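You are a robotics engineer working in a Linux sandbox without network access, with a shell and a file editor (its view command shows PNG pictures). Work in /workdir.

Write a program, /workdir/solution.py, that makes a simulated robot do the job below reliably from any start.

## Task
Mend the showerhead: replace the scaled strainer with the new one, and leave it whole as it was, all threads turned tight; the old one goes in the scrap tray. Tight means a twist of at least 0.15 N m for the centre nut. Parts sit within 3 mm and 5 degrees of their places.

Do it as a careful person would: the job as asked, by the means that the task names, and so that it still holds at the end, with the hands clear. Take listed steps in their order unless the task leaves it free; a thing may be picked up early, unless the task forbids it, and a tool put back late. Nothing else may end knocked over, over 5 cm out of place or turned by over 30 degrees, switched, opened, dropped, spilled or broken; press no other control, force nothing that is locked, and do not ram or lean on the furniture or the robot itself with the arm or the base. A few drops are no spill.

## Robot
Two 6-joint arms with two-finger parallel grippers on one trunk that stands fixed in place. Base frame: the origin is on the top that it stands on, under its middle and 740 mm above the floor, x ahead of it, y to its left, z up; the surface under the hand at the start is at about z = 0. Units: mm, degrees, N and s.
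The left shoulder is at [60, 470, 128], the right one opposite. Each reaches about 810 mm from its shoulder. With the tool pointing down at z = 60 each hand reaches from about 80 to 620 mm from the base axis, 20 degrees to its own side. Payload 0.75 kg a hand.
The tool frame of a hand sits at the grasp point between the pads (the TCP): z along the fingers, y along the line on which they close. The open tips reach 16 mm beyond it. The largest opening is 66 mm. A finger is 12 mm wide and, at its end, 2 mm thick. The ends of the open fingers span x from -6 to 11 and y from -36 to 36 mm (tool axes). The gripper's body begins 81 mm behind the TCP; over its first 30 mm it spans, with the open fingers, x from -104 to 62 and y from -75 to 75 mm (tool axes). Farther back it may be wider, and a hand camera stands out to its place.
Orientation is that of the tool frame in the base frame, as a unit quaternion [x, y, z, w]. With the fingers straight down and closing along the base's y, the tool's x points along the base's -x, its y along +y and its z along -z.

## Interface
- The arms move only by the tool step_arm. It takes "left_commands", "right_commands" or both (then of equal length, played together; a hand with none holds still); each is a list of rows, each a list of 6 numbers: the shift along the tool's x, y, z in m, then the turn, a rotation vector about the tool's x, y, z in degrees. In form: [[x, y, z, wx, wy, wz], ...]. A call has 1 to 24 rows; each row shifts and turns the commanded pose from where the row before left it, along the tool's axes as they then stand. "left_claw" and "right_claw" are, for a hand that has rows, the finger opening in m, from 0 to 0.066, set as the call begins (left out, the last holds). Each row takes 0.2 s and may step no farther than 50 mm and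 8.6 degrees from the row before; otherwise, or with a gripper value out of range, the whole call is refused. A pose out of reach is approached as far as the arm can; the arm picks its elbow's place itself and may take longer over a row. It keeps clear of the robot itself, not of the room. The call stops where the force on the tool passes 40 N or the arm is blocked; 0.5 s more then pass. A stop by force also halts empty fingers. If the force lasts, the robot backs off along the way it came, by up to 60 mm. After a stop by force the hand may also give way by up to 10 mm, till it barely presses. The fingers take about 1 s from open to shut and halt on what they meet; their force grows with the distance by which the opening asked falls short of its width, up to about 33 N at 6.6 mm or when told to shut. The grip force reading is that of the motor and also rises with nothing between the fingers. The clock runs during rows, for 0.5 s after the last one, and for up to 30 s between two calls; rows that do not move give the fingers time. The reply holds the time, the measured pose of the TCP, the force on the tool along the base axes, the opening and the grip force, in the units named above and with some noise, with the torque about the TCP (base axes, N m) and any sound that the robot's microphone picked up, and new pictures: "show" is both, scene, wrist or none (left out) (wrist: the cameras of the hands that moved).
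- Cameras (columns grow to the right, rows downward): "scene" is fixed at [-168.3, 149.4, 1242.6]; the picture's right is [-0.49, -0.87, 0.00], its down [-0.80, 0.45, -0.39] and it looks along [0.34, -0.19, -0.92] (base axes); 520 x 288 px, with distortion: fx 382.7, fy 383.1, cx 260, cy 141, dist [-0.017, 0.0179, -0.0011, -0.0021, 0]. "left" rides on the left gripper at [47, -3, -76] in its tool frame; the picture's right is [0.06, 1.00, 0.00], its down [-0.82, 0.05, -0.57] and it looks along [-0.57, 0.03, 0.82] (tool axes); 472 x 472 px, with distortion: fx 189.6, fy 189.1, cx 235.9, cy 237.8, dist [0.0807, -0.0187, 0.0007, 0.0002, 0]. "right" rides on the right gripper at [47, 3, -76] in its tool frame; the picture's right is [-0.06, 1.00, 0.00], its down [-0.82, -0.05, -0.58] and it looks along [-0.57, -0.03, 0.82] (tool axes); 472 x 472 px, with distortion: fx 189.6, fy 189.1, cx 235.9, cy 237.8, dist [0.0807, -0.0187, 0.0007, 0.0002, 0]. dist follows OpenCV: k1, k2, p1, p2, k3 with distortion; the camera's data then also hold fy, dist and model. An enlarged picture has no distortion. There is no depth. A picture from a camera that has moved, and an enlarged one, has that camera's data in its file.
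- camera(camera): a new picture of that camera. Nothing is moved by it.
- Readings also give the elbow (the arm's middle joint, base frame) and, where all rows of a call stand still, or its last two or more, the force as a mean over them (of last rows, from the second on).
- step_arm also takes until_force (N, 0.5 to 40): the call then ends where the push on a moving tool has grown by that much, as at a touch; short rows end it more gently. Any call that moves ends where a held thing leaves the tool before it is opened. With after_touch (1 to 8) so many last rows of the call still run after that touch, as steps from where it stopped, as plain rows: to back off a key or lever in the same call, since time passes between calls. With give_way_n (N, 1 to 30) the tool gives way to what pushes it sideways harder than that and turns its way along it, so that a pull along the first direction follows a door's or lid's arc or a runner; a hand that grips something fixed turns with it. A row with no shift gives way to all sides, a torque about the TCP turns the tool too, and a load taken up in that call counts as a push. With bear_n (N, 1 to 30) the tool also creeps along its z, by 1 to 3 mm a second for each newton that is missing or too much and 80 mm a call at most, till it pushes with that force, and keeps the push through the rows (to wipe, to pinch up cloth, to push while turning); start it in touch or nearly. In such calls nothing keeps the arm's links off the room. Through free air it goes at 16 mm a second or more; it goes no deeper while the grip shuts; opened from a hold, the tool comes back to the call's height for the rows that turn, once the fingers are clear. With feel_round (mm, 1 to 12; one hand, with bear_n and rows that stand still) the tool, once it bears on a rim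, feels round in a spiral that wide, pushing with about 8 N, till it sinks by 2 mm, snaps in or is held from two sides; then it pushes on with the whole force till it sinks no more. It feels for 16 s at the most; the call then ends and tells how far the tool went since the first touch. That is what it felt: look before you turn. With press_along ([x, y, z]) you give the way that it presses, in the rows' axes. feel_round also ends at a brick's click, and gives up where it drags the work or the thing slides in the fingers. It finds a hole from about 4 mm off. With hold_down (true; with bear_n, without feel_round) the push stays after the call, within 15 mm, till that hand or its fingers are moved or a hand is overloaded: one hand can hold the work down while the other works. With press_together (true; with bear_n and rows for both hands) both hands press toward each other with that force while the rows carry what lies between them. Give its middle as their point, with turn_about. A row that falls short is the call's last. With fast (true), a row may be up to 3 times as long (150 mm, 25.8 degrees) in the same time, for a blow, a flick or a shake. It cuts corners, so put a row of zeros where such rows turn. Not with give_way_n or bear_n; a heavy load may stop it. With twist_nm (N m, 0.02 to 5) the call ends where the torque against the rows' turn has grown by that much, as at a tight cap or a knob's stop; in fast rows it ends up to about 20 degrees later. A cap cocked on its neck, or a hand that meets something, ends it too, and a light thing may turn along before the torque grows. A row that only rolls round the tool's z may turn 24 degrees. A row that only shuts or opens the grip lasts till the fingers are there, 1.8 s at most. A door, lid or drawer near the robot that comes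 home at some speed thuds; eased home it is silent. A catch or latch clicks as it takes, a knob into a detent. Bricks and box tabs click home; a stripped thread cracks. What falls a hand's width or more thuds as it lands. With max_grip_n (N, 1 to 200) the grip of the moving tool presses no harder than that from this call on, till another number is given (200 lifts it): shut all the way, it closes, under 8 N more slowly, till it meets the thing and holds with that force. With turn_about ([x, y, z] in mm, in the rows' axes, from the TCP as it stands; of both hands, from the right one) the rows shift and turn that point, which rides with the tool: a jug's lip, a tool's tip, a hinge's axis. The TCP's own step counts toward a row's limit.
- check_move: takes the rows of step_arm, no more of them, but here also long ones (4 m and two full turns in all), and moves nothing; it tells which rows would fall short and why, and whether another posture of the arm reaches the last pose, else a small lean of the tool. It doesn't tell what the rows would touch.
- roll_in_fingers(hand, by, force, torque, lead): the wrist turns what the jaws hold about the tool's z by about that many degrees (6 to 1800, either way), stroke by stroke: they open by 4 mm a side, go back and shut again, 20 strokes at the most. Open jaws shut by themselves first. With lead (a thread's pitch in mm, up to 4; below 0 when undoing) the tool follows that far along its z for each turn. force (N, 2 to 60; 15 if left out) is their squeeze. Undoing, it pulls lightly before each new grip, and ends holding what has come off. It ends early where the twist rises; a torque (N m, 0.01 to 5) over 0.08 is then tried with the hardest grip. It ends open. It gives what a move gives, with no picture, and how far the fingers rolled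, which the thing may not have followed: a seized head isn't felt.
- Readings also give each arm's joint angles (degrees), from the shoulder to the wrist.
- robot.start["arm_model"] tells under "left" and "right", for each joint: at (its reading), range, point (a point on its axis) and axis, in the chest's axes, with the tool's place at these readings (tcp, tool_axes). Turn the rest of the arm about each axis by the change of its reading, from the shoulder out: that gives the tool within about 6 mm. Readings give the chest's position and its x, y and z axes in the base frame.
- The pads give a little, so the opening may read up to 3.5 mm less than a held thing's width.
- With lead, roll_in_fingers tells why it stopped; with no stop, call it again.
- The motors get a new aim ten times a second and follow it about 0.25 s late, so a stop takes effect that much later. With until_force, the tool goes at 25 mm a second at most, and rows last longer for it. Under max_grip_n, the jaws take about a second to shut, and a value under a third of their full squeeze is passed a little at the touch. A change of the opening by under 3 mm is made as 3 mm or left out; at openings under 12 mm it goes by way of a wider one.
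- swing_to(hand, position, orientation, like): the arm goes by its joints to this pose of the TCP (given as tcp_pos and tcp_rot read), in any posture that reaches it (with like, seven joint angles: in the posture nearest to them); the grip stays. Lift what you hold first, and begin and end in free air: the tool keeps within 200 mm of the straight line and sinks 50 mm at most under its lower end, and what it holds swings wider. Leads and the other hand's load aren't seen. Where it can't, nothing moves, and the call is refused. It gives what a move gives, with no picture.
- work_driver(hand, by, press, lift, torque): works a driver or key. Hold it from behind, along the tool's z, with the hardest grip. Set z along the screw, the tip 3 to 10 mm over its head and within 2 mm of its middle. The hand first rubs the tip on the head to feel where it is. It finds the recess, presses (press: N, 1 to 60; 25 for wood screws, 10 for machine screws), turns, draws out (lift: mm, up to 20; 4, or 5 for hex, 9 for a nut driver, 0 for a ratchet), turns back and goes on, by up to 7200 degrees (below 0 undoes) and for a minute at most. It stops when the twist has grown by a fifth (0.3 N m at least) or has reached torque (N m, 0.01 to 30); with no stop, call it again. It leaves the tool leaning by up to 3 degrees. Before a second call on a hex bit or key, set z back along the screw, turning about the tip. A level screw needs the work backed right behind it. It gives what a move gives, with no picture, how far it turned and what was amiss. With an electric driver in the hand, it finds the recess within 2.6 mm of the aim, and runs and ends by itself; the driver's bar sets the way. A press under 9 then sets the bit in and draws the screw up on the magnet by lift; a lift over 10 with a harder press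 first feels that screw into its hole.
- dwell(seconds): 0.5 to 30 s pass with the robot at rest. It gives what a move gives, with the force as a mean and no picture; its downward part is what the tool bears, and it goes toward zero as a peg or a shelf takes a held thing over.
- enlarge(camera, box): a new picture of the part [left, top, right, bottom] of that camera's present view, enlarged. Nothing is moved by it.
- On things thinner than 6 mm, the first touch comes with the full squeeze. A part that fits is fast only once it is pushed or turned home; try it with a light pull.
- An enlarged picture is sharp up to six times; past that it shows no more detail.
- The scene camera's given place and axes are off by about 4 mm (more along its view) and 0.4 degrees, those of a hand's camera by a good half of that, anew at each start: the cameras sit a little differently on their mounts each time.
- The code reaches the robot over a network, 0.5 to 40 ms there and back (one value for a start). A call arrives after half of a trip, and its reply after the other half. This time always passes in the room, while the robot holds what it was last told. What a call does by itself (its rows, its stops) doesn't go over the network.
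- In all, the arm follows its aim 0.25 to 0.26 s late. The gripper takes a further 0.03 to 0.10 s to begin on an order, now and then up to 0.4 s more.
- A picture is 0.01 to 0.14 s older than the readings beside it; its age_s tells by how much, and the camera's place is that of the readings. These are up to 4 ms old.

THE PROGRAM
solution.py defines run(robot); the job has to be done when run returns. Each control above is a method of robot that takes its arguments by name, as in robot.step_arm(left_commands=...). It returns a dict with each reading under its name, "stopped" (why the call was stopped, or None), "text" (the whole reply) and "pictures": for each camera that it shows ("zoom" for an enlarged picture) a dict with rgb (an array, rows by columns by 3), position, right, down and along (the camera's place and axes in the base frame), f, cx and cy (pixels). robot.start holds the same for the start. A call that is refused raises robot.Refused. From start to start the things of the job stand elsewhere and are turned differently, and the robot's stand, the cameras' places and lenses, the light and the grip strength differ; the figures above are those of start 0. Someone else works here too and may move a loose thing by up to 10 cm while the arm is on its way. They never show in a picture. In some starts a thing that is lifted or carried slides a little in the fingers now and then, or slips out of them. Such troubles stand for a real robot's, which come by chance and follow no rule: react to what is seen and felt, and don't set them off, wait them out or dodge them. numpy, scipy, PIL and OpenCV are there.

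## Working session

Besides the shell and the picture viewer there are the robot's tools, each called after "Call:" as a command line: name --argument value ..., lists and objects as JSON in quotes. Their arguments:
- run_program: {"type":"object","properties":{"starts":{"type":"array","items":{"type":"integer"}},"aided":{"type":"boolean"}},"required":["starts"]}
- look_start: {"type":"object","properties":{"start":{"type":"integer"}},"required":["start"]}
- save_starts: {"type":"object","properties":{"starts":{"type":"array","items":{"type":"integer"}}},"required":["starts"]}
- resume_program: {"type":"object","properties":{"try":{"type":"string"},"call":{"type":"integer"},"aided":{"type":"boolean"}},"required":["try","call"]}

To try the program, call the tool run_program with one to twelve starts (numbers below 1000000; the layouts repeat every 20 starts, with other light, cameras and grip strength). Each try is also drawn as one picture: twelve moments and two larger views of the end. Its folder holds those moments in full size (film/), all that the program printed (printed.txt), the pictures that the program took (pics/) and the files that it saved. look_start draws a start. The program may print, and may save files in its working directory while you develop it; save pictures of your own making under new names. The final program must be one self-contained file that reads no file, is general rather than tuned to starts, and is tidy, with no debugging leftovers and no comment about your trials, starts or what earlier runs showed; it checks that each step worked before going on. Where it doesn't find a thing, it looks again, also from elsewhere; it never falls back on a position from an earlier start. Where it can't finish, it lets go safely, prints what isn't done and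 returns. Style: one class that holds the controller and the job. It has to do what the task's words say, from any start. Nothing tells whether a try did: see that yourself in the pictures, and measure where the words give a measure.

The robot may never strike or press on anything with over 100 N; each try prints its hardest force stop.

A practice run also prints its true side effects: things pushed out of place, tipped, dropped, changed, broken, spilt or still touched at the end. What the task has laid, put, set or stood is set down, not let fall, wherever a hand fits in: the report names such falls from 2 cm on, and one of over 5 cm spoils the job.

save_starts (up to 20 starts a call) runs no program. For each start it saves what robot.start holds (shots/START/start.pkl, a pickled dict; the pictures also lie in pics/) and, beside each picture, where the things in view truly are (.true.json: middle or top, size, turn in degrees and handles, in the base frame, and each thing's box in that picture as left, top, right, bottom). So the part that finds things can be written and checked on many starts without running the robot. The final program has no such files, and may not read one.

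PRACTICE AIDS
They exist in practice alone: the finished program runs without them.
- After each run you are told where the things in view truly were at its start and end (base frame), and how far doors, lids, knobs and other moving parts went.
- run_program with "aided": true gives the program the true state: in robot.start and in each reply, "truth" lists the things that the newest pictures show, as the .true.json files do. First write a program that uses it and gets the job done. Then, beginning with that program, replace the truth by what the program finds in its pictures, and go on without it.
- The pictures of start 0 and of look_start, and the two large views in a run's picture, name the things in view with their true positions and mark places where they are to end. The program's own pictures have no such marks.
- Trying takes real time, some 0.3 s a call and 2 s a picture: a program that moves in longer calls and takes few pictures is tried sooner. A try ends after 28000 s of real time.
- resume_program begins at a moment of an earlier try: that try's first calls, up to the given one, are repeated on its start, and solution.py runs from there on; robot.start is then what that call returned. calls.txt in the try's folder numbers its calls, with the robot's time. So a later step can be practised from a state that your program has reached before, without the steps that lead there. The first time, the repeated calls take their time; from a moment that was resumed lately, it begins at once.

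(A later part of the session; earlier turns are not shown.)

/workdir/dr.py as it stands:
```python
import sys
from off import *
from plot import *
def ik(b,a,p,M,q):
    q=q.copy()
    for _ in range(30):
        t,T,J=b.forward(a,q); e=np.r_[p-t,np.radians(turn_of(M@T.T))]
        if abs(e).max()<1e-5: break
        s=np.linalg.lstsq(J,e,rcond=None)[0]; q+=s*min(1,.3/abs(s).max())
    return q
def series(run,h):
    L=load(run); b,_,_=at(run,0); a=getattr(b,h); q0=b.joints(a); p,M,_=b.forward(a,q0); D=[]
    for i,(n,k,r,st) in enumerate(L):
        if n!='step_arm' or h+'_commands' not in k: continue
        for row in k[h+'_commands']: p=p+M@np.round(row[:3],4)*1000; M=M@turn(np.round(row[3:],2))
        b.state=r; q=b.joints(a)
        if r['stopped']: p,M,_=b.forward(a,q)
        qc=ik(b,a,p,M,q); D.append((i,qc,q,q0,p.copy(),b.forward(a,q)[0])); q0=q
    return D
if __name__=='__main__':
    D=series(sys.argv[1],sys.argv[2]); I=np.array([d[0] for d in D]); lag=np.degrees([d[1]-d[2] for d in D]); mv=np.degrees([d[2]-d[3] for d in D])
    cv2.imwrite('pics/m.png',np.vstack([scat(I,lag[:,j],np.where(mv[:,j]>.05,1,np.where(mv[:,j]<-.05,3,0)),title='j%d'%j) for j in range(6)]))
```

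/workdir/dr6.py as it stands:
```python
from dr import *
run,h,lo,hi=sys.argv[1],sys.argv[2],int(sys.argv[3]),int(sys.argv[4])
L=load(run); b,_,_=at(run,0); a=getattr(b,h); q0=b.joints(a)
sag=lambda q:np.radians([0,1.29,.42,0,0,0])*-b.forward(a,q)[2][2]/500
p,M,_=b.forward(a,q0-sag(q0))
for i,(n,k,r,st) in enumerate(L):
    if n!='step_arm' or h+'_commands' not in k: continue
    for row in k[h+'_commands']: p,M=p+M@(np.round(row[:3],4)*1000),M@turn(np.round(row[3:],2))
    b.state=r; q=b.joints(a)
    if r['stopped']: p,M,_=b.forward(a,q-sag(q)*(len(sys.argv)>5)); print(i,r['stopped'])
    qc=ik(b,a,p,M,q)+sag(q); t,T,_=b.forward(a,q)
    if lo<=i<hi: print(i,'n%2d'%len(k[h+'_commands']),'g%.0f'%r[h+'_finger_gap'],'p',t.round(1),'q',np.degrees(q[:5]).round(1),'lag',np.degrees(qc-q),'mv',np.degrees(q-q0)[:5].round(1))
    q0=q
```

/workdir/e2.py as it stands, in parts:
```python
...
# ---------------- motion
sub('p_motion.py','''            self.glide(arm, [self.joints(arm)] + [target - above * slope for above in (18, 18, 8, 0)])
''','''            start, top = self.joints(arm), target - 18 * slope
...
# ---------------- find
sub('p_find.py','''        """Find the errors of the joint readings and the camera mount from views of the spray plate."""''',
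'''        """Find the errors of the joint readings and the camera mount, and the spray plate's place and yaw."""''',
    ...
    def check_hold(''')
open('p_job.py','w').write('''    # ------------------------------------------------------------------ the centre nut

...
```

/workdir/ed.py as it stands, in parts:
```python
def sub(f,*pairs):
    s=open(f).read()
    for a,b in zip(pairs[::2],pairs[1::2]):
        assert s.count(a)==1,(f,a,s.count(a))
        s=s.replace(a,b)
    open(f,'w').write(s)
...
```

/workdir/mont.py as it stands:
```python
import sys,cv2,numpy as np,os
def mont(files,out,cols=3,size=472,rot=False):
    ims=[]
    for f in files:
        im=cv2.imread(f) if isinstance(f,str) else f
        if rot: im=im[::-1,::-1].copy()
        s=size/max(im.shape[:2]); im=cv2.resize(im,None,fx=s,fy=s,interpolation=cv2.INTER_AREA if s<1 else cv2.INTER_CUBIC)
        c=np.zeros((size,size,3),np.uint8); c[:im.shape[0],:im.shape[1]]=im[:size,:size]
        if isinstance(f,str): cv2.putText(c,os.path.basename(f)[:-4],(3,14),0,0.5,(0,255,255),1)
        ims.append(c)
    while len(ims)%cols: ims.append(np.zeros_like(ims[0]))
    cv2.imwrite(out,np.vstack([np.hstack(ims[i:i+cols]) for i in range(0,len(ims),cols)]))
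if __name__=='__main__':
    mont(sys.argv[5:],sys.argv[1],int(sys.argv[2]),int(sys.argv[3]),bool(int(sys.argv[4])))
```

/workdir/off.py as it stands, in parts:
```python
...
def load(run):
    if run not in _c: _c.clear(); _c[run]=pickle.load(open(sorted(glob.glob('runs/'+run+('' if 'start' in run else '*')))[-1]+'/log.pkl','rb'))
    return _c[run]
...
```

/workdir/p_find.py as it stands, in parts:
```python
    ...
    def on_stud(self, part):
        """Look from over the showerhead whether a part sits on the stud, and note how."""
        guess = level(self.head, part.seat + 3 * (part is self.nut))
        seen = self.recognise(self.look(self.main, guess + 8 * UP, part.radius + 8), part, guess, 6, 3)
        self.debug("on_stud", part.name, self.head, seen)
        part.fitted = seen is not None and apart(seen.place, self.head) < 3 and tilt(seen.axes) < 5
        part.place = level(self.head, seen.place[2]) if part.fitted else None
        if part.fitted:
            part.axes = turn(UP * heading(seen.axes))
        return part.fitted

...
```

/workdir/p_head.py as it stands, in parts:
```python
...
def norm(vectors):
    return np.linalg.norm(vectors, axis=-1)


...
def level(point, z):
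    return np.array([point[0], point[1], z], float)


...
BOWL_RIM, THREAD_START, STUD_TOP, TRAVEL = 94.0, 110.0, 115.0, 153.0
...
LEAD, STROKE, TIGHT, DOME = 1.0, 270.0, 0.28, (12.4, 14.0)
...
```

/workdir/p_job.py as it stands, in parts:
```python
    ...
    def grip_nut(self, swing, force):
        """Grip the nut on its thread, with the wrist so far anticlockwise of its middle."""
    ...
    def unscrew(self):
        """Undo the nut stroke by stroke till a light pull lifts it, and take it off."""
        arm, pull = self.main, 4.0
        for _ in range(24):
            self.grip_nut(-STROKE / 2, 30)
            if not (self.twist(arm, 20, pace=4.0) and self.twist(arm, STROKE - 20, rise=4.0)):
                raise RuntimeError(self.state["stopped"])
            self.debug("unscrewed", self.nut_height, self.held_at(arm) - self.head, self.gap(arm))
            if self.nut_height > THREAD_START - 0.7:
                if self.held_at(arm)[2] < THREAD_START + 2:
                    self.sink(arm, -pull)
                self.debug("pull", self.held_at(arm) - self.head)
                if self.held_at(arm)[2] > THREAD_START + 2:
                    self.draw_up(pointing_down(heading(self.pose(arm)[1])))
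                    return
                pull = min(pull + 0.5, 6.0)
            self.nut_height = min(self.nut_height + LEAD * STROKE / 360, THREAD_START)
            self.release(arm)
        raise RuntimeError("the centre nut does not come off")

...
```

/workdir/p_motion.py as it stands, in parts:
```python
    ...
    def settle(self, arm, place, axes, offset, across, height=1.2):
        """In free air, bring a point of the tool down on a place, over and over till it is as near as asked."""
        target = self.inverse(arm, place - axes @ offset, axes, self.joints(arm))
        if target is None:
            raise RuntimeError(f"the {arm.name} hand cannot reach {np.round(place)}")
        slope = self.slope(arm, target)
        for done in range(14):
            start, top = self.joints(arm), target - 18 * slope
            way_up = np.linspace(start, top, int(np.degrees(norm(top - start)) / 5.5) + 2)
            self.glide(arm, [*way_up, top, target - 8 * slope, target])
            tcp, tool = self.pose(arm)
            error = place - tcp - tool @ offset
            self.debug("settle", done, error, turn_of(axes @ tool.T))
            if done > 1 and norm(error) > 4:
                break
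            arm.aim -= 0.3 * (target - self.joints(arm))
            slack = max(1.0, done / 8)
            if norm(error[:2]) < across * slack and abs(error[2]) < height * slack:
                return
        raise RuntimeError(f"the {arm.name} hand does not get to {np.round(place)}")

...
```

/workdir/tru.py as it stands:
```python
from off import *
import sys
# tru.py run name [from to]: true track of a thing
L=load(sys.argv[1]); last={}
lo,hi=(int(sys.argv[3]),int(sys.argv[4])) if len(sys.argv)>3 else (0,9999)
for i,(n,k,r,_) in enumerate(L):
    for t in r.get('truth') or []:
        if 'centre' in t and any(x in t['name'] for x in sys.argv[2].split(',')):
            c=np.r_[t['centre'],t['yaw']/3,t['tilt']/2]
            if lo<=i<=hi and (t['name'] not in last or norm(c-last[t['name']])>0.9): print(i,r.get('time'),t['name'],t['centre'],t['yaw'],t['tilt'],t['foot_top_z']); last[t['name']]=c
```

```bash
cd /workdir && sed -i 's/norm(c-last\[t\[.name.\]\])>0.9/norm(c-last[t["name"]])>float(sys.argv[5] if len(sys.argv)>5 else 1.2)/' tru.py; for r in 4 7 12; do python3 tru.py 021_start$r "spray plate" 0 200 0.3| head -20; grep "unscrewed\|align\|pull" runs/021_start$r/out.txt; done; grep -v settle runs/021_start12/out.txt | awk '/refit_nut/{p=1} p' | cut -c1-190 | head -70
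```

```text
0 0.0 spray plate [365.0, -40.0, 97.0] -90.0 0 [90.0, 104.0]
109 196.4 spray plate [365.0, -41.0, 97.0] -90.0 0 [90.0, 104.0]
133 235.0 spray plate [365.0, -40.0, 97.0] -90.0 0 [90.0, 104.0]
134 235.8 spray plate [365.0, -41.0, 97.0] -90.0 0 [90.0, 104.0]
164 283.1 spray plate [366.0, -42.0, 97.0] -92.0 0 [90.0, 104.0]
171 292.4 spray plate [366.0, -43.0, 97.0] -92.0 0 [90.0, 104.0]
172 293.2 spray plate [365.0, -43.0, 97.0] -92.0 0 [90.0, 104.0]
174 298.5 spray plate [366.0, -43.0, 97.0] -92.0 0 [90.0, 104.0]
185 316.1 spray plate [365.0, -44.0, 97.0] -94.0 0 [90.0, 104.0]
   46 align [0.52 0.15] [-0.02  0.43  0.35  0.26  0.08] [array([365.95, -46.2 ,   0.  ]), array([365.99, -47.05,   0.  ])]
   109 unscrewed 104.00 [  0.21  -0.32 104.22] 25.00
   119 unscrewed 104.75 [  0.63   0.11 105.36] 24.60
   133 unscrewed 105.50 [  0.24   0.41 105.86] 24.60
   143 unscrewed 106.25 [  0.43   0.19 106.62] 24.60
   153 unscrewed 107.00 [  0.66  -0.07 107.75] 24.20
   164 unscrewed 107.75 [  1.73  -1.22 108.14] 24.20
   174 unscrewed 108.50 [  0.61   0.12 109.13] 25.00
   185 unscrewed 109.25 [  0.25  -0.6  109.83] 25.00
   197 unscrewed 110.00 [  0.6    0.72 110.07] 25.00
   198 pull [  0.62   0.82 113.25]
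0 0.0 spray plate [365.0, 10.0, 97.0] -90.0 0 [90.0, 104.0]
107 174.4 spray plate [365.0, 11.0, 97.0] -89.0 0 [90.0, 104.0]
140 226.7 spray plate [366.0, 12.0, 97.0] -88.0 0 [90.0, 104.0]
160 257.9 spray plate [366.0, 13.0, 97.0] -87.0 0 [90.0, 104.0]
   61 align [1.76 2.45] [0.13 0.47 0.34 0.88 1.23] [array([361.28,   9.32,   0.  ]), array([361.02,   8.38,   0.  ])]
   95 unscrewed 104.00 [  0.04  -0.03 104.77] 25.20
   107 unscrewed 104.75 [ -0.38  -1.02 105.94] 24.00
   118 unscrewed 105.50 [ -0.32  -0.92 105.93] 24.50
   128 unscrewed 106.25 [ -0.13  -0.34 106.73] 24.00
   140 unscrewed 107.00 [  0.95   0.71 107.76] 24.20
   150 unscrewed 107.75 [ -0.47  -0.84 108.24] 24.50
   160 unscrewed 108.50 [  0.48   0.01 109.15] 24.20
   177 unscrewed 109.25 [ -0.35  -0.81 109.95] 24.50
   188 unscrewed 110.00 [  0.04  -1.   112.78] 24.50
   188 pull [  0.04  -1.   112.78]
0 0.0 spray plate [315.0, 10.0, 97.0] -90.0 0 [90.0, 104.0]
128 222.9 spray plate [316.0, 11.0, 97.0] -88.0 0 [90.0, 104.0]
139 238.8 spray plate [316.0, 12.0, 97.0] -88.0 0 [90.0, 104.0]
148 253.3 spray plate [317.0, 12.0, 97.0] -87.0 0 [90.0, 104.0]
170 288.1 spray plate [317.0, 13.0, 97.0] -86.0 0 [90.0, 104.0]
   58 align [-0.79 -2.09] [-0.09 -1.81 -1.17 -0.4  -1.04] [array([317.04,   8.54,   0.  ]), array([317.21,  12.16,   0.  ])]
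   93 unscrewed 104.00 [ -0.33  -0.68 104.54] 24.60
   104 unscrewed 104.75 [ -0.12  -0.19 105.23] 24.60
   115 unscrewed 105.50 [ -0.45  -0.29 105.86] 24.60
   128 unscrewed 106.25 [  0.66   1.82 106.83] 24.60
   138 unscrewed 107.00 [ -0.86  -0.2  107.56] 24.60
   148 unscrewed 107.75 [ -0.51   0.48 108.38] 24.60
   158 unscrewed 108.50 [ -1.02  -0.3  109.26] 24.60
   170 unscrewed 109.25 [ -0.76   0.46 109.92] 24.60
   180 unscrewed 110.00 [ -0.02  -0.95 110.69] 24.60
   181 pull [ -0.29  -0.06 113.05]
== 424 t 667.1 refit_nut
   426 brass 81.03
   426 head <[318.77  15.58 115.01]  0.56>
   429 confirm centre nut [297.22 263.04  11.  ] <[297.43 263.17  10.93]  0.97>
   431 confirm centre nut [297.43 263.17  11.  ] <[297.2  263.32  10.39]  0.92>
!! 434 refit_nut fetch take reach_for grip
Trouble: the fingers missed the centre nut.
   438 brass 85.04
   438 head <[319.15  15.05 115.01]  0.70>
   443 confirm centre nut [297.2  263.32  11.  ] <[208.11 221.99  12.38]  0.69>
!! 443 refit_nut fetch take confirm
Trouble: the centre nut is not where it was.
   446 brass 89.35
   446 head <[318.94  15.42 115.01]  0.64>
   449 confirm centre nut [208.11 221.99  11.  ] <[207.51 220.45  11.2 ]  0.73>
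   451 confirm centre nut [207.51 220.45  11.  ] <[207.41 220.22  11.18]  0.76>
   458 hold centre nut [ 0.59  0.   17.81] ([ 0.16  0.23 18.  ] [0. 0. 0.] 0.80)
   461 brass 73.24
   464 hold centre nut [ 0.16  0.23 18.  ] ([ 0.88 -0.33 18.83] [0. 0. 0.] 0.78)
   468 slip centre nut [-0.08 -0.27 -4.55]
   469 hold centre nut [ 0.88 -0.33 18.83] ([ 0.8  -0.32 19.32] [0. 0. 0.] 0.73)
   471 lowered centre nut [-0.14 -0.17 -0.12]
   473 screwed True 109.25 [  0.24   0.33 108.75] 25.00 0.07
   477 head <[319.11  16.19  89.84] [-0.1  0.1  5. ] 0.73>
   478 on_stud centre nut [319.11  16.19   0.  ] <[318.98  15.69 109.07]  0.80>
   484 screwed True 108.50 [ -0.39  -0.58 107.54] 24.60 0.07
   488 head <[319.12  16.31  90.02] [-0.1  0.   5.1] 0.70>
   489 on_stud centre nut [319.12  16.31   0.  ] <[318.75  15.46 108.59]  0.81>
   494 screwed True 107.76 [ -0.66  -0.75 106.88] 25.00 0.05
   498 head <[319.06  16.29  89.77] [-0.   0.1  5.2] 0.74>
   499 on_stud centre nut [319.06  16.29   0.  ] <[318.62  15.33 107.82]  0.84>
   504 screwed True 107.01 [ -0.74  -0.5  106.15] 24.60 0.05
   508 head <[319.23  16.08  89.94] [-0.1  0.   4.8] 0.71>
   509 on_stud centre nut [319.23  16.08   0.  ] <[318.75  15.58 106.75]  0.79>
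   514 screwed True 106.26 [ -1.    -0.33 105.53] 24.60 0.08
   518 head <[319.13  16.4   89.74] [-0.   0.1  5.1] 0.71>
   519 on_stud centre nut [319.13  16.4    0.  ] <[318.81  15.39 106.29]  0.81>
   525 screwed True 105.52 [ -0.71  -0.42 103.85] 25.00 0.00
   529 head <[318.82  16.42  89.93] [-0.   0.1  5.3] 0.73>
   530 on_stud centre nut [318.82  16.42   0.  ] <[318.52  15.58 105.57]  0.82>
   535 screwed True 104.77 [ -0.9   -0.71 104.38] 25.00 0.01
   539 head <[319.12  16.17  89.94] [-0.1  0.   4.8] 0.74>
   540 on_stud centre nut [319.12  16.17   0.  ] <[318.63  15.55 105.04]  0.82>
   547 screwed True 104.02 [ -1.06  -0.37 103.57] 24.60 0.22
   551 head <[318.88  16.5   89.92] [-0.1  0.1  4.5] 0.73>
   552 on_stud centre nut [318.88  16.5    0.  ] <[318.56  15.95 103.76]  0.79>
  # 558 {'stopped': 'stopped in row 4 (left hand): the torque grew by the amount asked; the commanded pose is now the measured one'}
   558 screwed False 104.00 [ -0.05  -0.77 102.73] 24.60 -0.09
   562 head <[318.67  16.67  90.  ] [0.  0.1 2.9] 0.68>
   563 on_stud centre nut [318.67  16.67   0.  ] <[318.53  16.03 103.96]  0.67>
   569 tight 0.03 0.06 -0.41 24.60
   570 tight 0.06 0.06 -0.42 24.60
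   571 tight 0.17 0.06 -1.12 24.60
   572 tight 0.24 0.06 -1.19 24.20
   573 tight 0.28 0.06 -1.54 24.20
   574 tight 0.32 0.06 -1.49 24.20
   575 tight 0.38 0.06 -1.82 24.20
== 577 t 901.1 check_tray
== 584 t 913.3 withdraw left
== 584 t 913.3 withdraw right
The showerhead is mended.
```

View /workdir/runs/021_start12/film.png

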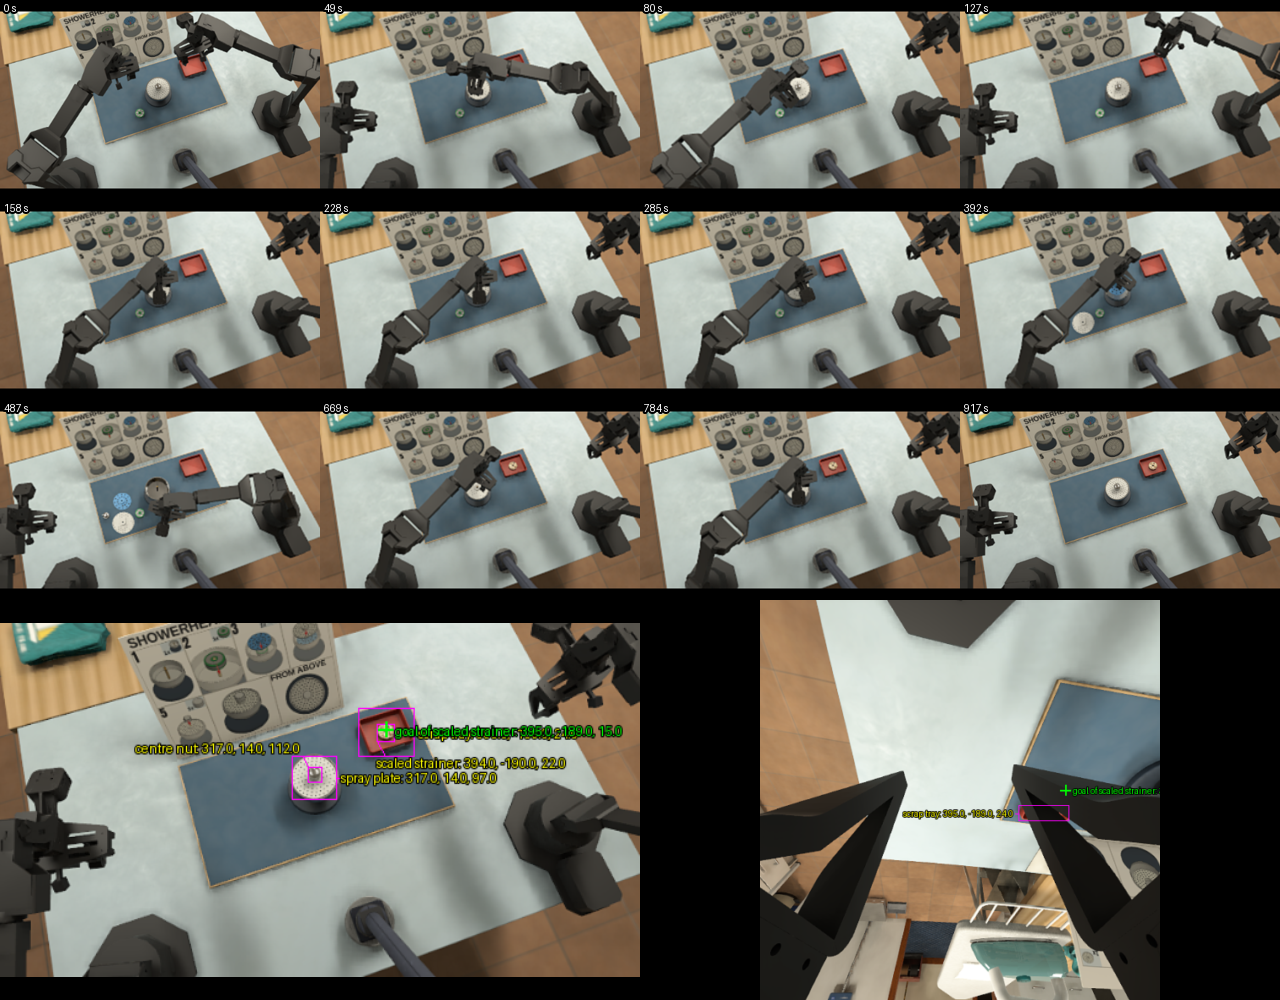

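```bash
cd /workdir && cat > st.py <<'E'
import sys,re,glob,numpy as np
np.set_printoptions(suppress=True,precision=2)
for f in sorted(glob.glob('runs/'+sys.argv[1]+'*/out.txt')):
    E=[];N=[]
    for l in open(f):
        m=re.match(r'\s+\d+ settle (\d+) \[(.*?)\] \[(.*?)\]',l)
        if m:
            k=int(m[1]); E.append([k,*map(float,m[2].split()),*map(float,m[3].split())])
            if k==0: N.append(0)
            N[-1]+=1
    E=np.array(E); print(f[5:-8],len(N),'mean n %.1f max %d'%(np.mean(N),max(N)),'first',E[E[:,0]==0,1:4].mean(0),E[E[:,0]==0,1:4].std(0),'later',E[E[:,0]>0,1:4].mean(0),E[E[:,0]>0,1:4].std(0),'rot',E[:,4:].mean(0),E[:,4:].std(0))
E
python3 st.py 021; grep -B15 -A3 '!! 479' runs/021_start7/out.txt
```

```text
021_start12 40 mean n 2.0 max 5 first [-0.08  0.04  0.17] [0.73 0.65 1.22] later [ 0.03 -0.05  0.34] [0.67 0.61 0.77] rot [-0.01 -0.   -0.01] [0.16 0.13 0.13]
021_start4 38 mean n 2.1 max 5 first [ 0.25 -0.05  0.41] [0.64 0.53 1.29] later [-0.12  0.05  0.44] [0.7  0.58 1.22] rot [ 0.01 -0.02 -0.02] [0.16 0.16 0.17]
021_start7 39 mean n 2.2 max 10 first [0.08 0.06 0.46] [0.69 0.7  1.52] later [-0.1   0.02  0.3 ] [0.77 0.68 1.2 ] rot [-0.02 -0.01 -0.02] [0.16 0.14 0.17]
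   454 settle 8 [-0.2  -2.34  0.76] [-0.06  0.08 -0.17]
   455 settle 9 [0.22 0.12 1.87] [-0.16  0.02  0.32]
   456 slip centre nut [ 0.64  0.57 -5.44]
   457 hold centre nut [-0.07 -0.26 17.59] ([ 0.16 -0.04 17.17] [0. 0. 0.] 0.83)
   459 lowered centre nut [ 0.46  0.46 -0.02]
   461 screwed True 109.25 [ -0.01   0.54 108.49] 25.90 0.02
   465 head <[361.96  11.49  89.75] [ 0.1 -0.2  5. ] 0.70>
   466 on_stud centre nut [361.96  11.49   0.  ] <[362.29  11.16 109.48]  0.78>
   467 settle 0 [ 0.02 -0.49 -0.65] [ 0.05  0.13 -0.14]
   471 screwed True 108.50 [  0.31  -0.25 107.07] 26.20 0.04
   475 head <[361.99  11.39  90.09] [ 0.1 -0.2  4.6] 0.74>
   476 on_stud centre nut [361.99  11.39   0.  ] <[362.19  10.99 108.79]  0.83>
   477 settle 0 [ 2.15  0.08 -0.64] [ 0.06 -0.33 -0.07]
   478 settle 1 [-1.1   1.27 -0.87] [0.08 0.22 0.07]
   479 settle 2 [-1.65 -1.31  3.99] [-0.36 -0.17  0.04]
!! 479 refit_nut grip_nut settle
Trouble: the left hand does not get to [362.  11. 109.].
   482 head <[362.08  11.64  89.93] [ 0.1 -0.2  4.6] 0.86>
   483 on_stud centre nut [362.08  11.64   0.  ] <[362.21  11.18 109.09]  0.79>
```

```bash
cd /workdir && python3 - <<'E'
from ed import *
sub('p_motion.py','norm(error) > 4:','norm(error) > 6:')
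sub('p_find.py','part.place = level(self.head, seen.place[2]) if','part.place = level((self.head + seen.place) / 2, seen.place[2]) if')
sub('p_job.py','''        for _ in range(24):
            self.grip_nut(-STROKE / 2, 30)
''','''        for _ in range(24):
            self.grip_nut(-STROKE / 2, 14 if self.nut.seat + 0.5 < self.nut_height < THREAD_START - 0.7 else 30)
''','rise=4.0','rise=2.0')
E
python3 mk.py jall.py
```

```text
(no output)
```

Call:
run_program --starts '[2,3,5,6,8,10,11,13,15,16,17,18]' --aided true

```text
start 2: the simulator could not run this start; take another

start 3: the simulator could not run this start; take another

start 5: the simulator could not run this start; take another

start 6: the simulator could not run this start; take another

start 8: the simulator could not run this start; take another

start 10: the program ran to its end; ended at 969 s after 568 calls; force stops 0; side effects: none; picture: runs/022_start10/film.png
truly, at the start (base frame, mm): new strainer middle [413.0, 215.0, 18.0], turned 99.0 degrees; spray plate middle [315.0, 60.0, 97.0], turned -90.0 degrees; centre nut middle [315.0, 60.0, 112.0], turned -90.0 degrees; scrap tray top [395.0, -140.0, 15.0], turned -90.0 degrees; showerhead middle [315.0, 60.0, 63.0], turned -90.0 degrees; scrap tray middle [395.0, -140.0, 24.0], turned -90.0 degrees; showerhead work board middle [325.0, 60.0, 6.0], turned -90.0 degrees; showerhead leaflet middle [587.0, 42.0, 133.0], turned -90.0 degrees
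truly, at the end (base frame, mm): new strainer middle [315.0, 61.0, 70.0], turned 91.0 degrees; water spreader middle [314.0, 61.0, 83.0], turned -89.0 degrees; spray plate middle [314.0, 60.0, 97.0], turned -89.0 degrees; centre nut middle [315.0, 61.0, 112.0], turned 2.0 degrees; scaled strainer middle [394.0, -142.0, 22.0], turned 21.0 degrees; scrap tray top [395.0, -140.0, 15.0], turned -90.0 degrees; scrap tray middle [395.0, -140.0, 24.0], turned -90.0 degrees; showerhead middle [315.0, 61.0, 63.0], turned -90.0 degrees
The showerhead is mended.

start 11: the program ran to its end; ended at 1027 s after 603 calls; force stops 0; side effects: none; picture: runs/022_start11/film.png
truly, at the start (base frame, mm): new strainer middle [422.0, 123.0, 18.0], turned 82.0 degrees; spray plate middle [315.0, 10.0, 97.0], turned -90.0 degrees; centre nut middle [315.0, 10.0, 112.0], turned -90.0 degrees; scrap tray top [395.0, -190.0, 15.0], turned -90.0 degrees; scrap tray middle [395.0, -190.0, 24.0], turned -90.0 degrees; showerhead middle [315.0, 10.0, 63.0], turned -90.0 degrees; showerhead work board middle [325.0, 10.0, 6.0], turned -90.0 degrees; showerhead leaflet middle [598.0, -29.0, 133.0], turned -89.0 degrees
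truly, at the end (base frame, mm): new strainer middle [316.0, 11.0, 70.0], turned 85.0 degrees; water spreader middle [316.0, 11.0, 83.0], turned -90.0 degrees; spray plate middle [315.0, 11.0, 97.0], turned -88.0 degrees; centre nut middle [315.0, 11.0, 112.0], turned -179.0 degrees; scaled strainer middle [393.0, -190.0, 22.0], turned 31.0 degrees; scrap tray top [395.0, -190.0, 15.0], turned -90.0 degrees; scrap tray middle [395.0, -190.0, 24.0], turned -90.0 degrees
367 refit fetch take check_hold : the water spreader sits askew in the fingers
537 refit_nut grip_nut grip : the fingers missed the centre nut
The showerhead is mended.

start 13: the simulator could not run this start; take another

start 15: the simulator could not run this start; take another

start 16: the simulator could not run this start; take another

start 17: the program ran to its end; ended at 177 s after 167 calls; force stops 0; side effects: none; picture: runs/022_start17/film.png
truly, at the start (base frame, mm): new strainer middle [308.0, 227.0, 18.0], turned -94.0 degrees; spray plate middle [365.0, 110.0, 97.0], turned -90.0 degrees; centre nut middle [365.0, 110.0, 112.0], turned -90.0 degrees; scrap tray top [445.0, -90.0, 15.0], turned -90.0 degrees; showerhead middle [365.0, 110.0, 63.0], turned -90.0 degrees; scrap tray middle [445.0, -90.0, 24.0], turned -90.0 degrees; showerhead work board middle [375.0, 110.0, 6.0], turned -90.0 degrees; showerhead leaflet middle [650.0, 104.0, 133.0], turned -89.0 degrees
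truly, at the end (base frame, mm): new strainer middle [308.0, 227.0, 18.0], turned -94.0 degrees; spray plate middle [365.0, 110.0, 97.0], turned -90.0 degrees; centre nut middle [365.0, 110.0, 112.0], turned -90.0 degrees; scrap tray top [445.0, -90.0, 15.0], turned -90.0 degrees; showerhead middle [365.0, 110.0, 63.0], turned -90.0 degrees; showerhead work board middle [375.0, 110.0, 6.0], turned -90.0 degrees
10 survey calibrate travel move : the right hand cannot reach [322.  31. 213.]
41 survey calibrate travel move : the right hand cannot reach [324.  33. 213.]
72 survey calibrate travel move : the right hand cannot reach [323.  33. 213.]
103 survey calibrate travel move : the right hand cannot reach [324.  33. 213.]
134 survey calibrate travel move : the right hand cannot reach [324.  33. 213.]
165 survey calibrate travel move : the right hand cannot reach [324.  33. 213.]
Not done: find the showerhead; find the tray and the new strainer; undo the centre nut; take off the spray plate; take out the water spreader; lay the scaled strainer in the tray; fit the new strainer

start 18: the program ran to its end; ended at 912 s after 540 calls; force stops 0; side effects: none; picture: runs/022_start18/film.png
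truly, at the start (base frame, mm): new strainer middle [417.0, 332.0, 18.0], turned 38.0 degrees; spray plate middle [265.0, 60.0, 97.0], turned -90.0 degrees; centre nut middle [265.0, 60.0, 112.0], turned -90.0 degrees; scrap tray top [345.0, -140.0, 15.0], turned -90.0 degrees; showerhead middle [265.0, 60.0, 63.0], turned -90.0 degrees; showerhead work board middle [275.0, 60.0, 6.0], turned -90.0 degrees; scrap tray middle [345.0, -140.0, 24.0], turned -90.0 degrees; showerhead leaflet middle [549.0, 77.0, 133.0], turned -89.0 degrees
truly, at the end (base frame, mm): water spreader middle [265.0, 59.0, 83.0], turned -90.0 degrees; spray plate middle [265.0, 59.0, 97.0], turned -90.0 degrees; centre nut middle [265.0, 60.0, 112.0], turned 177.0 degrees; scaled strainer middle [345.0, -142.0, 22.0], turned 19.0 degrees; scrap tray top [345.0, -140.0, 15.0], turned -90.0 degrees; scrap tray middle [345.0, -140.0, 24.0], turned -90.0 degrees; showerhead middle [265.0, 60.0, 63.0], turned -90.0 degrees; showerhead work board middle [275.0, 60.0, 6.0], turned -90.0 degrees
273 scrap take confirm : the scaled strainer is not where it was
The showerhead is mended.
```

```bash
cd /workdir; ls runs | grep 022; ls -la runs/022_start2 runs/022_start10 2>/dev/null | head -40; du -sh runs/022*; free -m; ps aux --sort=-%mem | head -5 | cut -c1-200
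```

```text
022_start10
022_start11
022_start13
022_start15
022_start16
022_start17
022_start18
022_start2
022_start3
022_start5
022_start6
022_start8
runs/022_start10:
total 580696
drwxr-xr-x  4 agent agent      4096 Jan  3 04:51 .
drwxr-xr-x 50 agent agent      4096 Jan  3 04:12 ..
-rw-r--r--  1 agent agent     11614 Jan  1  1970 calls.txt
drwxr-xr-x  2 agent agent      4096 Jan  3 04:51 film
-rw-r--r--  1 agent agent   1248673 Jan  1  1970 film.png
-rw-r--r--  1 agent agent 593249022 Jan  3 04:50 log.pkl
-rw-r--r--  1 agent agent     15886 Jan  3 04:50 out.txt
drwxr-xr-x  2 agent agent     12288 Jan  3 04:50 pics
-rw-r--r--  1 agent agent        26 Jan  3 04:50 printed.txt
-rw-r--r--  1 agent agent     66124 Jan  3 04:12 solution.py

runs/022_start2:
total 116
drwxr-xr-x  4 agent agent  4096 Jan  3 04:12 .
drwxr-xr-x 50 agent agent  4096 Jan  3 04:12 ..
drwxr-xr-x  2 agent agent 20480 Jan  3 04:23 .link
-rw-r--r--  1 agent agent  8192 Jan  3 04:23 out.txt
drwxr-xr-x  2 agent agent  4096 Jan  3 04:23 pics
-rw-r--r--  1 agent agent   153 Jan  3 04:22 printed.txt
-rw-r--r--  1 agent agent 66124 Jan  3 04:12 solution.py
619M	runs/022_start10
642M	runs/022_start11
30M	runs/022_start13
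29M	runs/022_start15
23M	runs/022_start16
206M	runs/022_start17
585M	runs/022_start18
28M	runs/022_start2
26M	runs/022_start3
21M	runs/022_start5
27M	runs/022_start6
31M	runs/022_start8
               total        used        free      shared  buff/cache   available
Mem:            3984         371        2590          13        1262        3612
Swap:              0           0           0
USER       PID %CPU %MEM    VSZ   RSS TTY      STAT START   TIME COMMAND
root         1  0.6  0.3  66104 13880 ?        S<Ll Jan02   2:03 /process_api --firecracker-init --addr 0.0.0.0:2024 --max-ws-buffer-size 32768 --block-local-connections --log-vsock-port 5002 --contro
agent    19621  0.0  0.1   7112  4232 ?        R    04:52   0:00 ps aux --sort=-%mem
agent      450  0.0  0.0   6584  3760 ?        Ss   Jan02   0:00 bash /dev/fd/3
```

```bash
cd /workdir && grep -B8 -A12 '!! 367' runs/022_start11/out.txt; grep -B12 -A12 '!! 537' runs/022_start11/out.txt;  grep -B5 -A3 '!! 273' runs/022_start18/out.txt; python3 tru.py 022_start18 scaled 255 285; python3 dr6.py 022_start17 right 0 11
```

```text
== 354 t 606.3 refit water spreader
   356 brass 72.25
   356 head <[315.04   9.24 115.01]  0.81>
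   359 confirm water spreader [267.89 111.7   11.  ] <[267.58 111.55  11.06] [-0.1  0.1 36.8] 1.00>
   361 confirm water spreader [267.58 111.55  11.  ] <[267.89 111.77  11.13] [-0.1 -0.1 36.8] 0.88>
   362 settle 0 [1.09 1.27 0.05] [-0.01  0.01 -0.01]
   363 settle 0 [0.73 0.33 0.77] [-0.05 -0.17 -0.04]
   367 hold water spreader [ 1.17  0.   20.22] None
!! 367 refit fetch take check_hold
Trouble: the water spreader sits askew in the fingers.
   367 spot water spreader [ 16.96 174.76  11.  ]
   371 hold water spreader [ 1.17  0.   20.22] ([ 1.72  0.24 27.03] [ 3.04  1.72 21.04] 0.54)
   373 hold water spreader [ 1.72  0.24 27.03] ([ 2.    0.12 26.91] [ 0.14  0.22 21.27] 0.54)
   376 lowered water spreader [-0.07 -0.57 -0.19]
   380 confirm water spreader [331.87 183.38  10.77] <[331.93 183.5   10.79] [ 0.7 -0.3 21.4] 0.92>
   383 brass 73.77
   383 head <[315.02   9.18 115.01]  0.78>
   386 confirm water spreader [331.93 183.5   11.  ] <[332.18 183.43  11.03] [ 0.6 -0.2 21.4] 0.96>
   388 confirm water spreader [332.18 183.43  11.  ] <[332.01 183.64  10.91] [ 0.8 -0.2 21.4] 0.83>
   389 settle 0 [ 1.04  0.09 -1.05] [ 0.31  0.07 -0.1 ]
   390 settle 0 [ 0.07  0.1  -0.22] [-0.02 -0.02  0.01]
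   513 settle 0 [-1.96 -0.42  1.83] [-0.12  0.1  -0.01]
   514 settle 1 [ 0.12 -0.16 -0.27] [ 0.11  0.05 -0.08]
   518 screwed True 106.26 [  0.28   0.08 104.65] 24.60 0.05
   522 head <[314.61   8.94  89.89] [-0.1  0.1  1.2] 0.73>
   523 on_stud centre nut [314.61   8.94   0.  ] <[314.77   8.93 106.37]  0.87>
   524 settle 0 [-0.52  0.99 -0.23] [-0.05 -0.12 -0.1 ]
   525 settle 1 [-0.18  0.8  -0.72] [ 0.04 -0.03  0.02]
   529 screwed True 105.51 [  0.69   0.14 103.05] 24.60 0.01
   533 head <[314.67   8.49  90.19] [-0.1  0.1  1.2] 0.71>
   534 on_stud centre nut [314.67   8.49   0.  ] <[314.84   8.46 105.84]  0.81>
   535 settle 0 [1.07 0.31 1.23] [-0.15 -0.12 -0.17]
   536 settle 1 [ 0.26 -0.14 -0.31] [0.14 0.02 0.23]
!! 537 refit_nut grip_nut grip
Trouble: the fingers missed the centre nut.
   541 head <[314.56   8.99  90.25] [-0.   0.1  1.2] 0.85>
   542 on_stud centre nut [314.56   8.99   0.  ] <[314.79   8.97 105.91]  0.72>
   543 settle 0 [ 0.59  0.12 -1.37] [0.25 0.09 0.1 ]
   544 settle 1 [-0.22  0.1   2.24] [-0.01 -0.2   0.02]
   545 settle 2 [-0.38 -1.13 -0.58] [-0.03  0.25  0.03]
   546 settle 3 [ 0.15  0.82 -0.05] [ 0.07  0.11 -0.09]
   550 screwed True 104.76 [  0.3   -0.15 102.46] 24.60 0.04
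   554 head <[314.64   8.68  89.8 ] [-0.1  0.1  1.2] 0.73>
   555 on_stud centre nut [314.64   8.68   0.  ] <[314.93   8.8  104.5 ]  0.81>
   556 settle 0 [ 0.61  0.02 -0.28] [ 0.03  0.05 -0.1 ]
   562 screwed True 104.02 [  0.2    0.15 103.43] 24.60 0.14
   256 hold scaled strainer [ 3.22 -0.03 20.45] ([ 2.87 -0.4  20.14] [0. 0. 0.] 0.94)
   258 hold scaled strainer [ 2.87 -0.4  20.14] ([ 3.16 -0.16 20.1 ] [0. 0. 0.] 0.95)
   260 lowered scaled strainer [-2.02 -1.13 -0.57]
   264 confirm scaled strainer [161.54  62.82  10.42] <[160.58  62.61  10.09]  0.96>
   273 confirm scaled strainer [160.58  62.61  11.  ] <[177.11  -1.08  11.38]  0.99>
!! 273 scrap take confirm
Trouble: the scaled strainer is not where it was.
   283 confirm scaled strainer [177.11  -1.08  11.  ] <[176.85  -1.14  11.54]  0.99>
   285 confirm scaled strainer [176.85  -1.14  11.  ] <[177.09  -0.87  11.73]  0.99>
255 411.0 scaled strainer [164.0, 64.0, 52.0] 168.0 1 [45.0, 59.0]
257 412.4 scaled strainer [164.0, 63.0, 35.0] 168.0 1 [28.0, 42.0]
259 415.2 scaled strainer [161.0, 63.0, 22.0] 168.0 1 [15.0, 29.0]
260 416.5 scaled strainer [161.0, 63.0, 18.0] 168.0 1 [11.0, 25.0]
270 441.3 scaled strainer [161.0, 61.0, 18.0] 168.0 0 [11.0, 25.0]
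271 None scaled strainer [174.0, 10.0, 18.0] 173.0 0 [11.0, 25.0]
272 None scaled strainer [177.0, -5.0, 18.0] 174.0 0 [11.0, 25.0]
2 n 7 g66 p [ 250.5 -128.9  288.8] q [ 60.9   8.1  68.1  -0.1 104.3] lag [-0.23 -1.47  0.82 -0.08 -0.57 -0.12] mv [ -1.1 -25.8  37.8  -0.1 -12.4]
8 n24 g66 p [306.6  -0.3 230.4] q [ 68.4  20.   66.4 -17.2  73.1] lag [-0.23 -0.93  0.01  0.04 -0.29 -0.38] mv [  7.5  11.9  -1.8 -17.1 -31.2]
9 n 8 g66 p [326.4  40.8 209.9] q [62.5 20.9 71.5 -0.2 52.9] lag [-0.17  0.88  0.49  0.35 -0.26 -0.49] mv [ -5.9   1.    5.1  17.  -20.2]
```

```bash
cd /workdir && cat > slim.py <<'E'
import pickle,sys,glob
from types import SimpleNamespace
for f in glob.glob('runs/022*/log.pkl'):
    L=pickle.load(open(f,'rb'))
    for i,e in enumerate(L):
        d=pickle.loads(e[3]); d.pop('board',0); d.pop('bare',0); L[i]=(*e[:3],pickle.dumps(d))
    pickle.dump(L,open(f,'wb')); del L
E
python3 slim.py; du -sh runs; python3 - <<'E'
from off import *
L=load('022_start11')
for i,(n,k,r,_) in enumerate(L):
    for h in ('left','right'):
        if k.get(h+'_claw')==0:
            z=[L[j][2][h+'_tcp_pos'][2] for j in (i-1,i,i+1)]; print(i,'%.1f/%.1f'%(z[1]-z[0],z[2]-z[1]),round(r['time']-L[i-1][2]['time'],1),r[h+'_finger_gap'],L[i+1][2][h+'_finger_gap'],k['max_grip_n'],r[h+'_finger_force'])
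E
for r in 2 3 5 6 8 13 15 16; do echo $r; cat runs/022_start$r/printed.txt; grep '!!\|Trouble' runs/022_start$r/out.txt; tail -1 runs/022_start$r/out.txt; done
```

```text
3.0G	runs
82 -0.4/0.0 1.1 24.8 24.8 30 31.6
93 -0.1/0.0 1.2 24.8 24.8 14 11.9
104 -0.2/0.0 1.2 24.8 24.6 14 9.5
116 1.5/0.0 1.1 25.8 25.8 14 10.8
126 -0.3/0.0 1.1 25.0 24.8 14 10.0
137 0.7/0.0 1.3 24.8 24.8 14 11.7
150 0.3/0.0 1.2 24.8 24.8 14 6.9
161 0.7/0.0 1.1 24.8 24.6 14 9.9
173 -0.5/0.0 1.2 24.4 24.4 30 31.9
209 -0.7/0.1 1.1 22.0 21.8 25 23.4
235 0.0/0.0 1.1 22.0 21.8 25 24.4
268 0.0/0.0 1.2 38.4 38.2 18 14.8
301 0.0/0.0 1.4 38.4 38.2 18 10.7
330 -0.1/0.0 1.5 37.8 37.8 18 15.8
364 -0.5/0.0 1.4 21.4 21.4 25 23.4
391 -0.3/0.0 1.3 21.6 21.6 25 24.2
423 -0.2/0.0 1.4 21.6 21.6 25 23.3
455 -0.1/0.0 1.3 24.4 24.4 25 25.3
482 -0.9/0.3 1.6 27.2 24.8 12 0.2
494 -0.6/0.0 1.4 26.8 24.8 12 1.0
504 -0.4/0.0 1.4 26.4 25.0 12 0.1
515 -0.2/0.0 1.4 27.2 24.8 12 0.1
526 -0.1/-0.3 1.4 27.2 24.8 12 0.5
537 -1.3/1.0 1.4 29.6 54.6 12 0.0
547 0.0/0.2 1.4 26.8 25.0 12 0.0
557 -1.9/0.0 1.6 24.8 24.6 12 7.5
570 -0.1/0.0 1.4 26.8 24.8 12 0.0
586 -0.6/0.0 1.4 24.4 24.4 33 31.9
2
263 remove lift_off draw_up move glide follow : stopped in row 16 (right hand): the held thing left the tool; the commanded pose is now the measured one
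!! 263 remove lift_off draw_up move glide follow
Trouble: stopped in row 16 (right hand): the held thing left the tool; the commanded pose is now the measured one.
   278 settle 1 [-0.8   0.58  0.65]3
65 take_stock bring_near take confirm : the new strainer is not where it was
5
6
8
13
241 scrap lift_off draw_up move glide follow : stopped in row 9 (left hand): the held thing left the tool; the commanded pose is now the measured one
15
249 remove lift_off draw_up move glide follow : stopped in row 11 (right hand): the held thing left the tool; the commanded pose is now the measured one
16
```

```bash
cd /workdir && du -sh runs/022*/log.pkl; python3 - <<'E'
from off import *
L=load('022_start17'); d=pickle.loads(L[50][3]); print({k:len(pickle.dumps(v)) for k,v in d.items()}, len(pickle.dumps(L[50][2])))
print(sorted([len(pickle.dumps(e)) for e in L])[::10])
E
du -sh runs/* | sort -h | tail -5; du -sh runs/022_start10/* runs/022_start10/.[a-z]*; cat runs/022_start17/printed.txt | tail -1
```

```text
18M	runs/022_start10/log.pkl
16M	runs/022_start11/log.pkl
9.0M	runs/022_start17/log.pkl
16M	runs/022_start18/log.pkl
{'left': 1593, 'right': 1597, 'main': 1597, 'helper': 1593, 'parts': 4320, 'nut': 492, 'plate': 2590, 'spreader': 1153, 'old': 518, 'new': 545, 'head': 172, 'tray': 4, 'far_edge': 21, 'nut_height': 21, 'idle_torques': 5} 2718
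[10323, 10584, 11064, 11185, 11511, 46873, 54300, 57174, 61469, 63576, 73316, 76366, 77416, 78417, 81991, 90548, 92194]
70M	runs/022_start10
76M	runs/020_start12
592M	runs/021_start4
624M	runs/021_start12
626M	runs/021_start7
12K	runs/022_start10/calls.txt
2.7M	runs/022_start10/film
1.2M	runs/022_start10/film.png
18M	runs/022_start10/log.pkl
16K	runs/022_start10/out.txt
49M	runs/022_start10/pics
4.0K	runs/022_start10/printed.txt
68K	runs/022_start10/solution.py
Not done: find the showerhead; find the tray and the new strainer; undo the centre nut; take off the spray plate; take out the water spreader; lay the scaled strainer in the tray; fit the new strainerdu: cannot access 'runs/022_start10/.[a-z]*': No such file or directory
```

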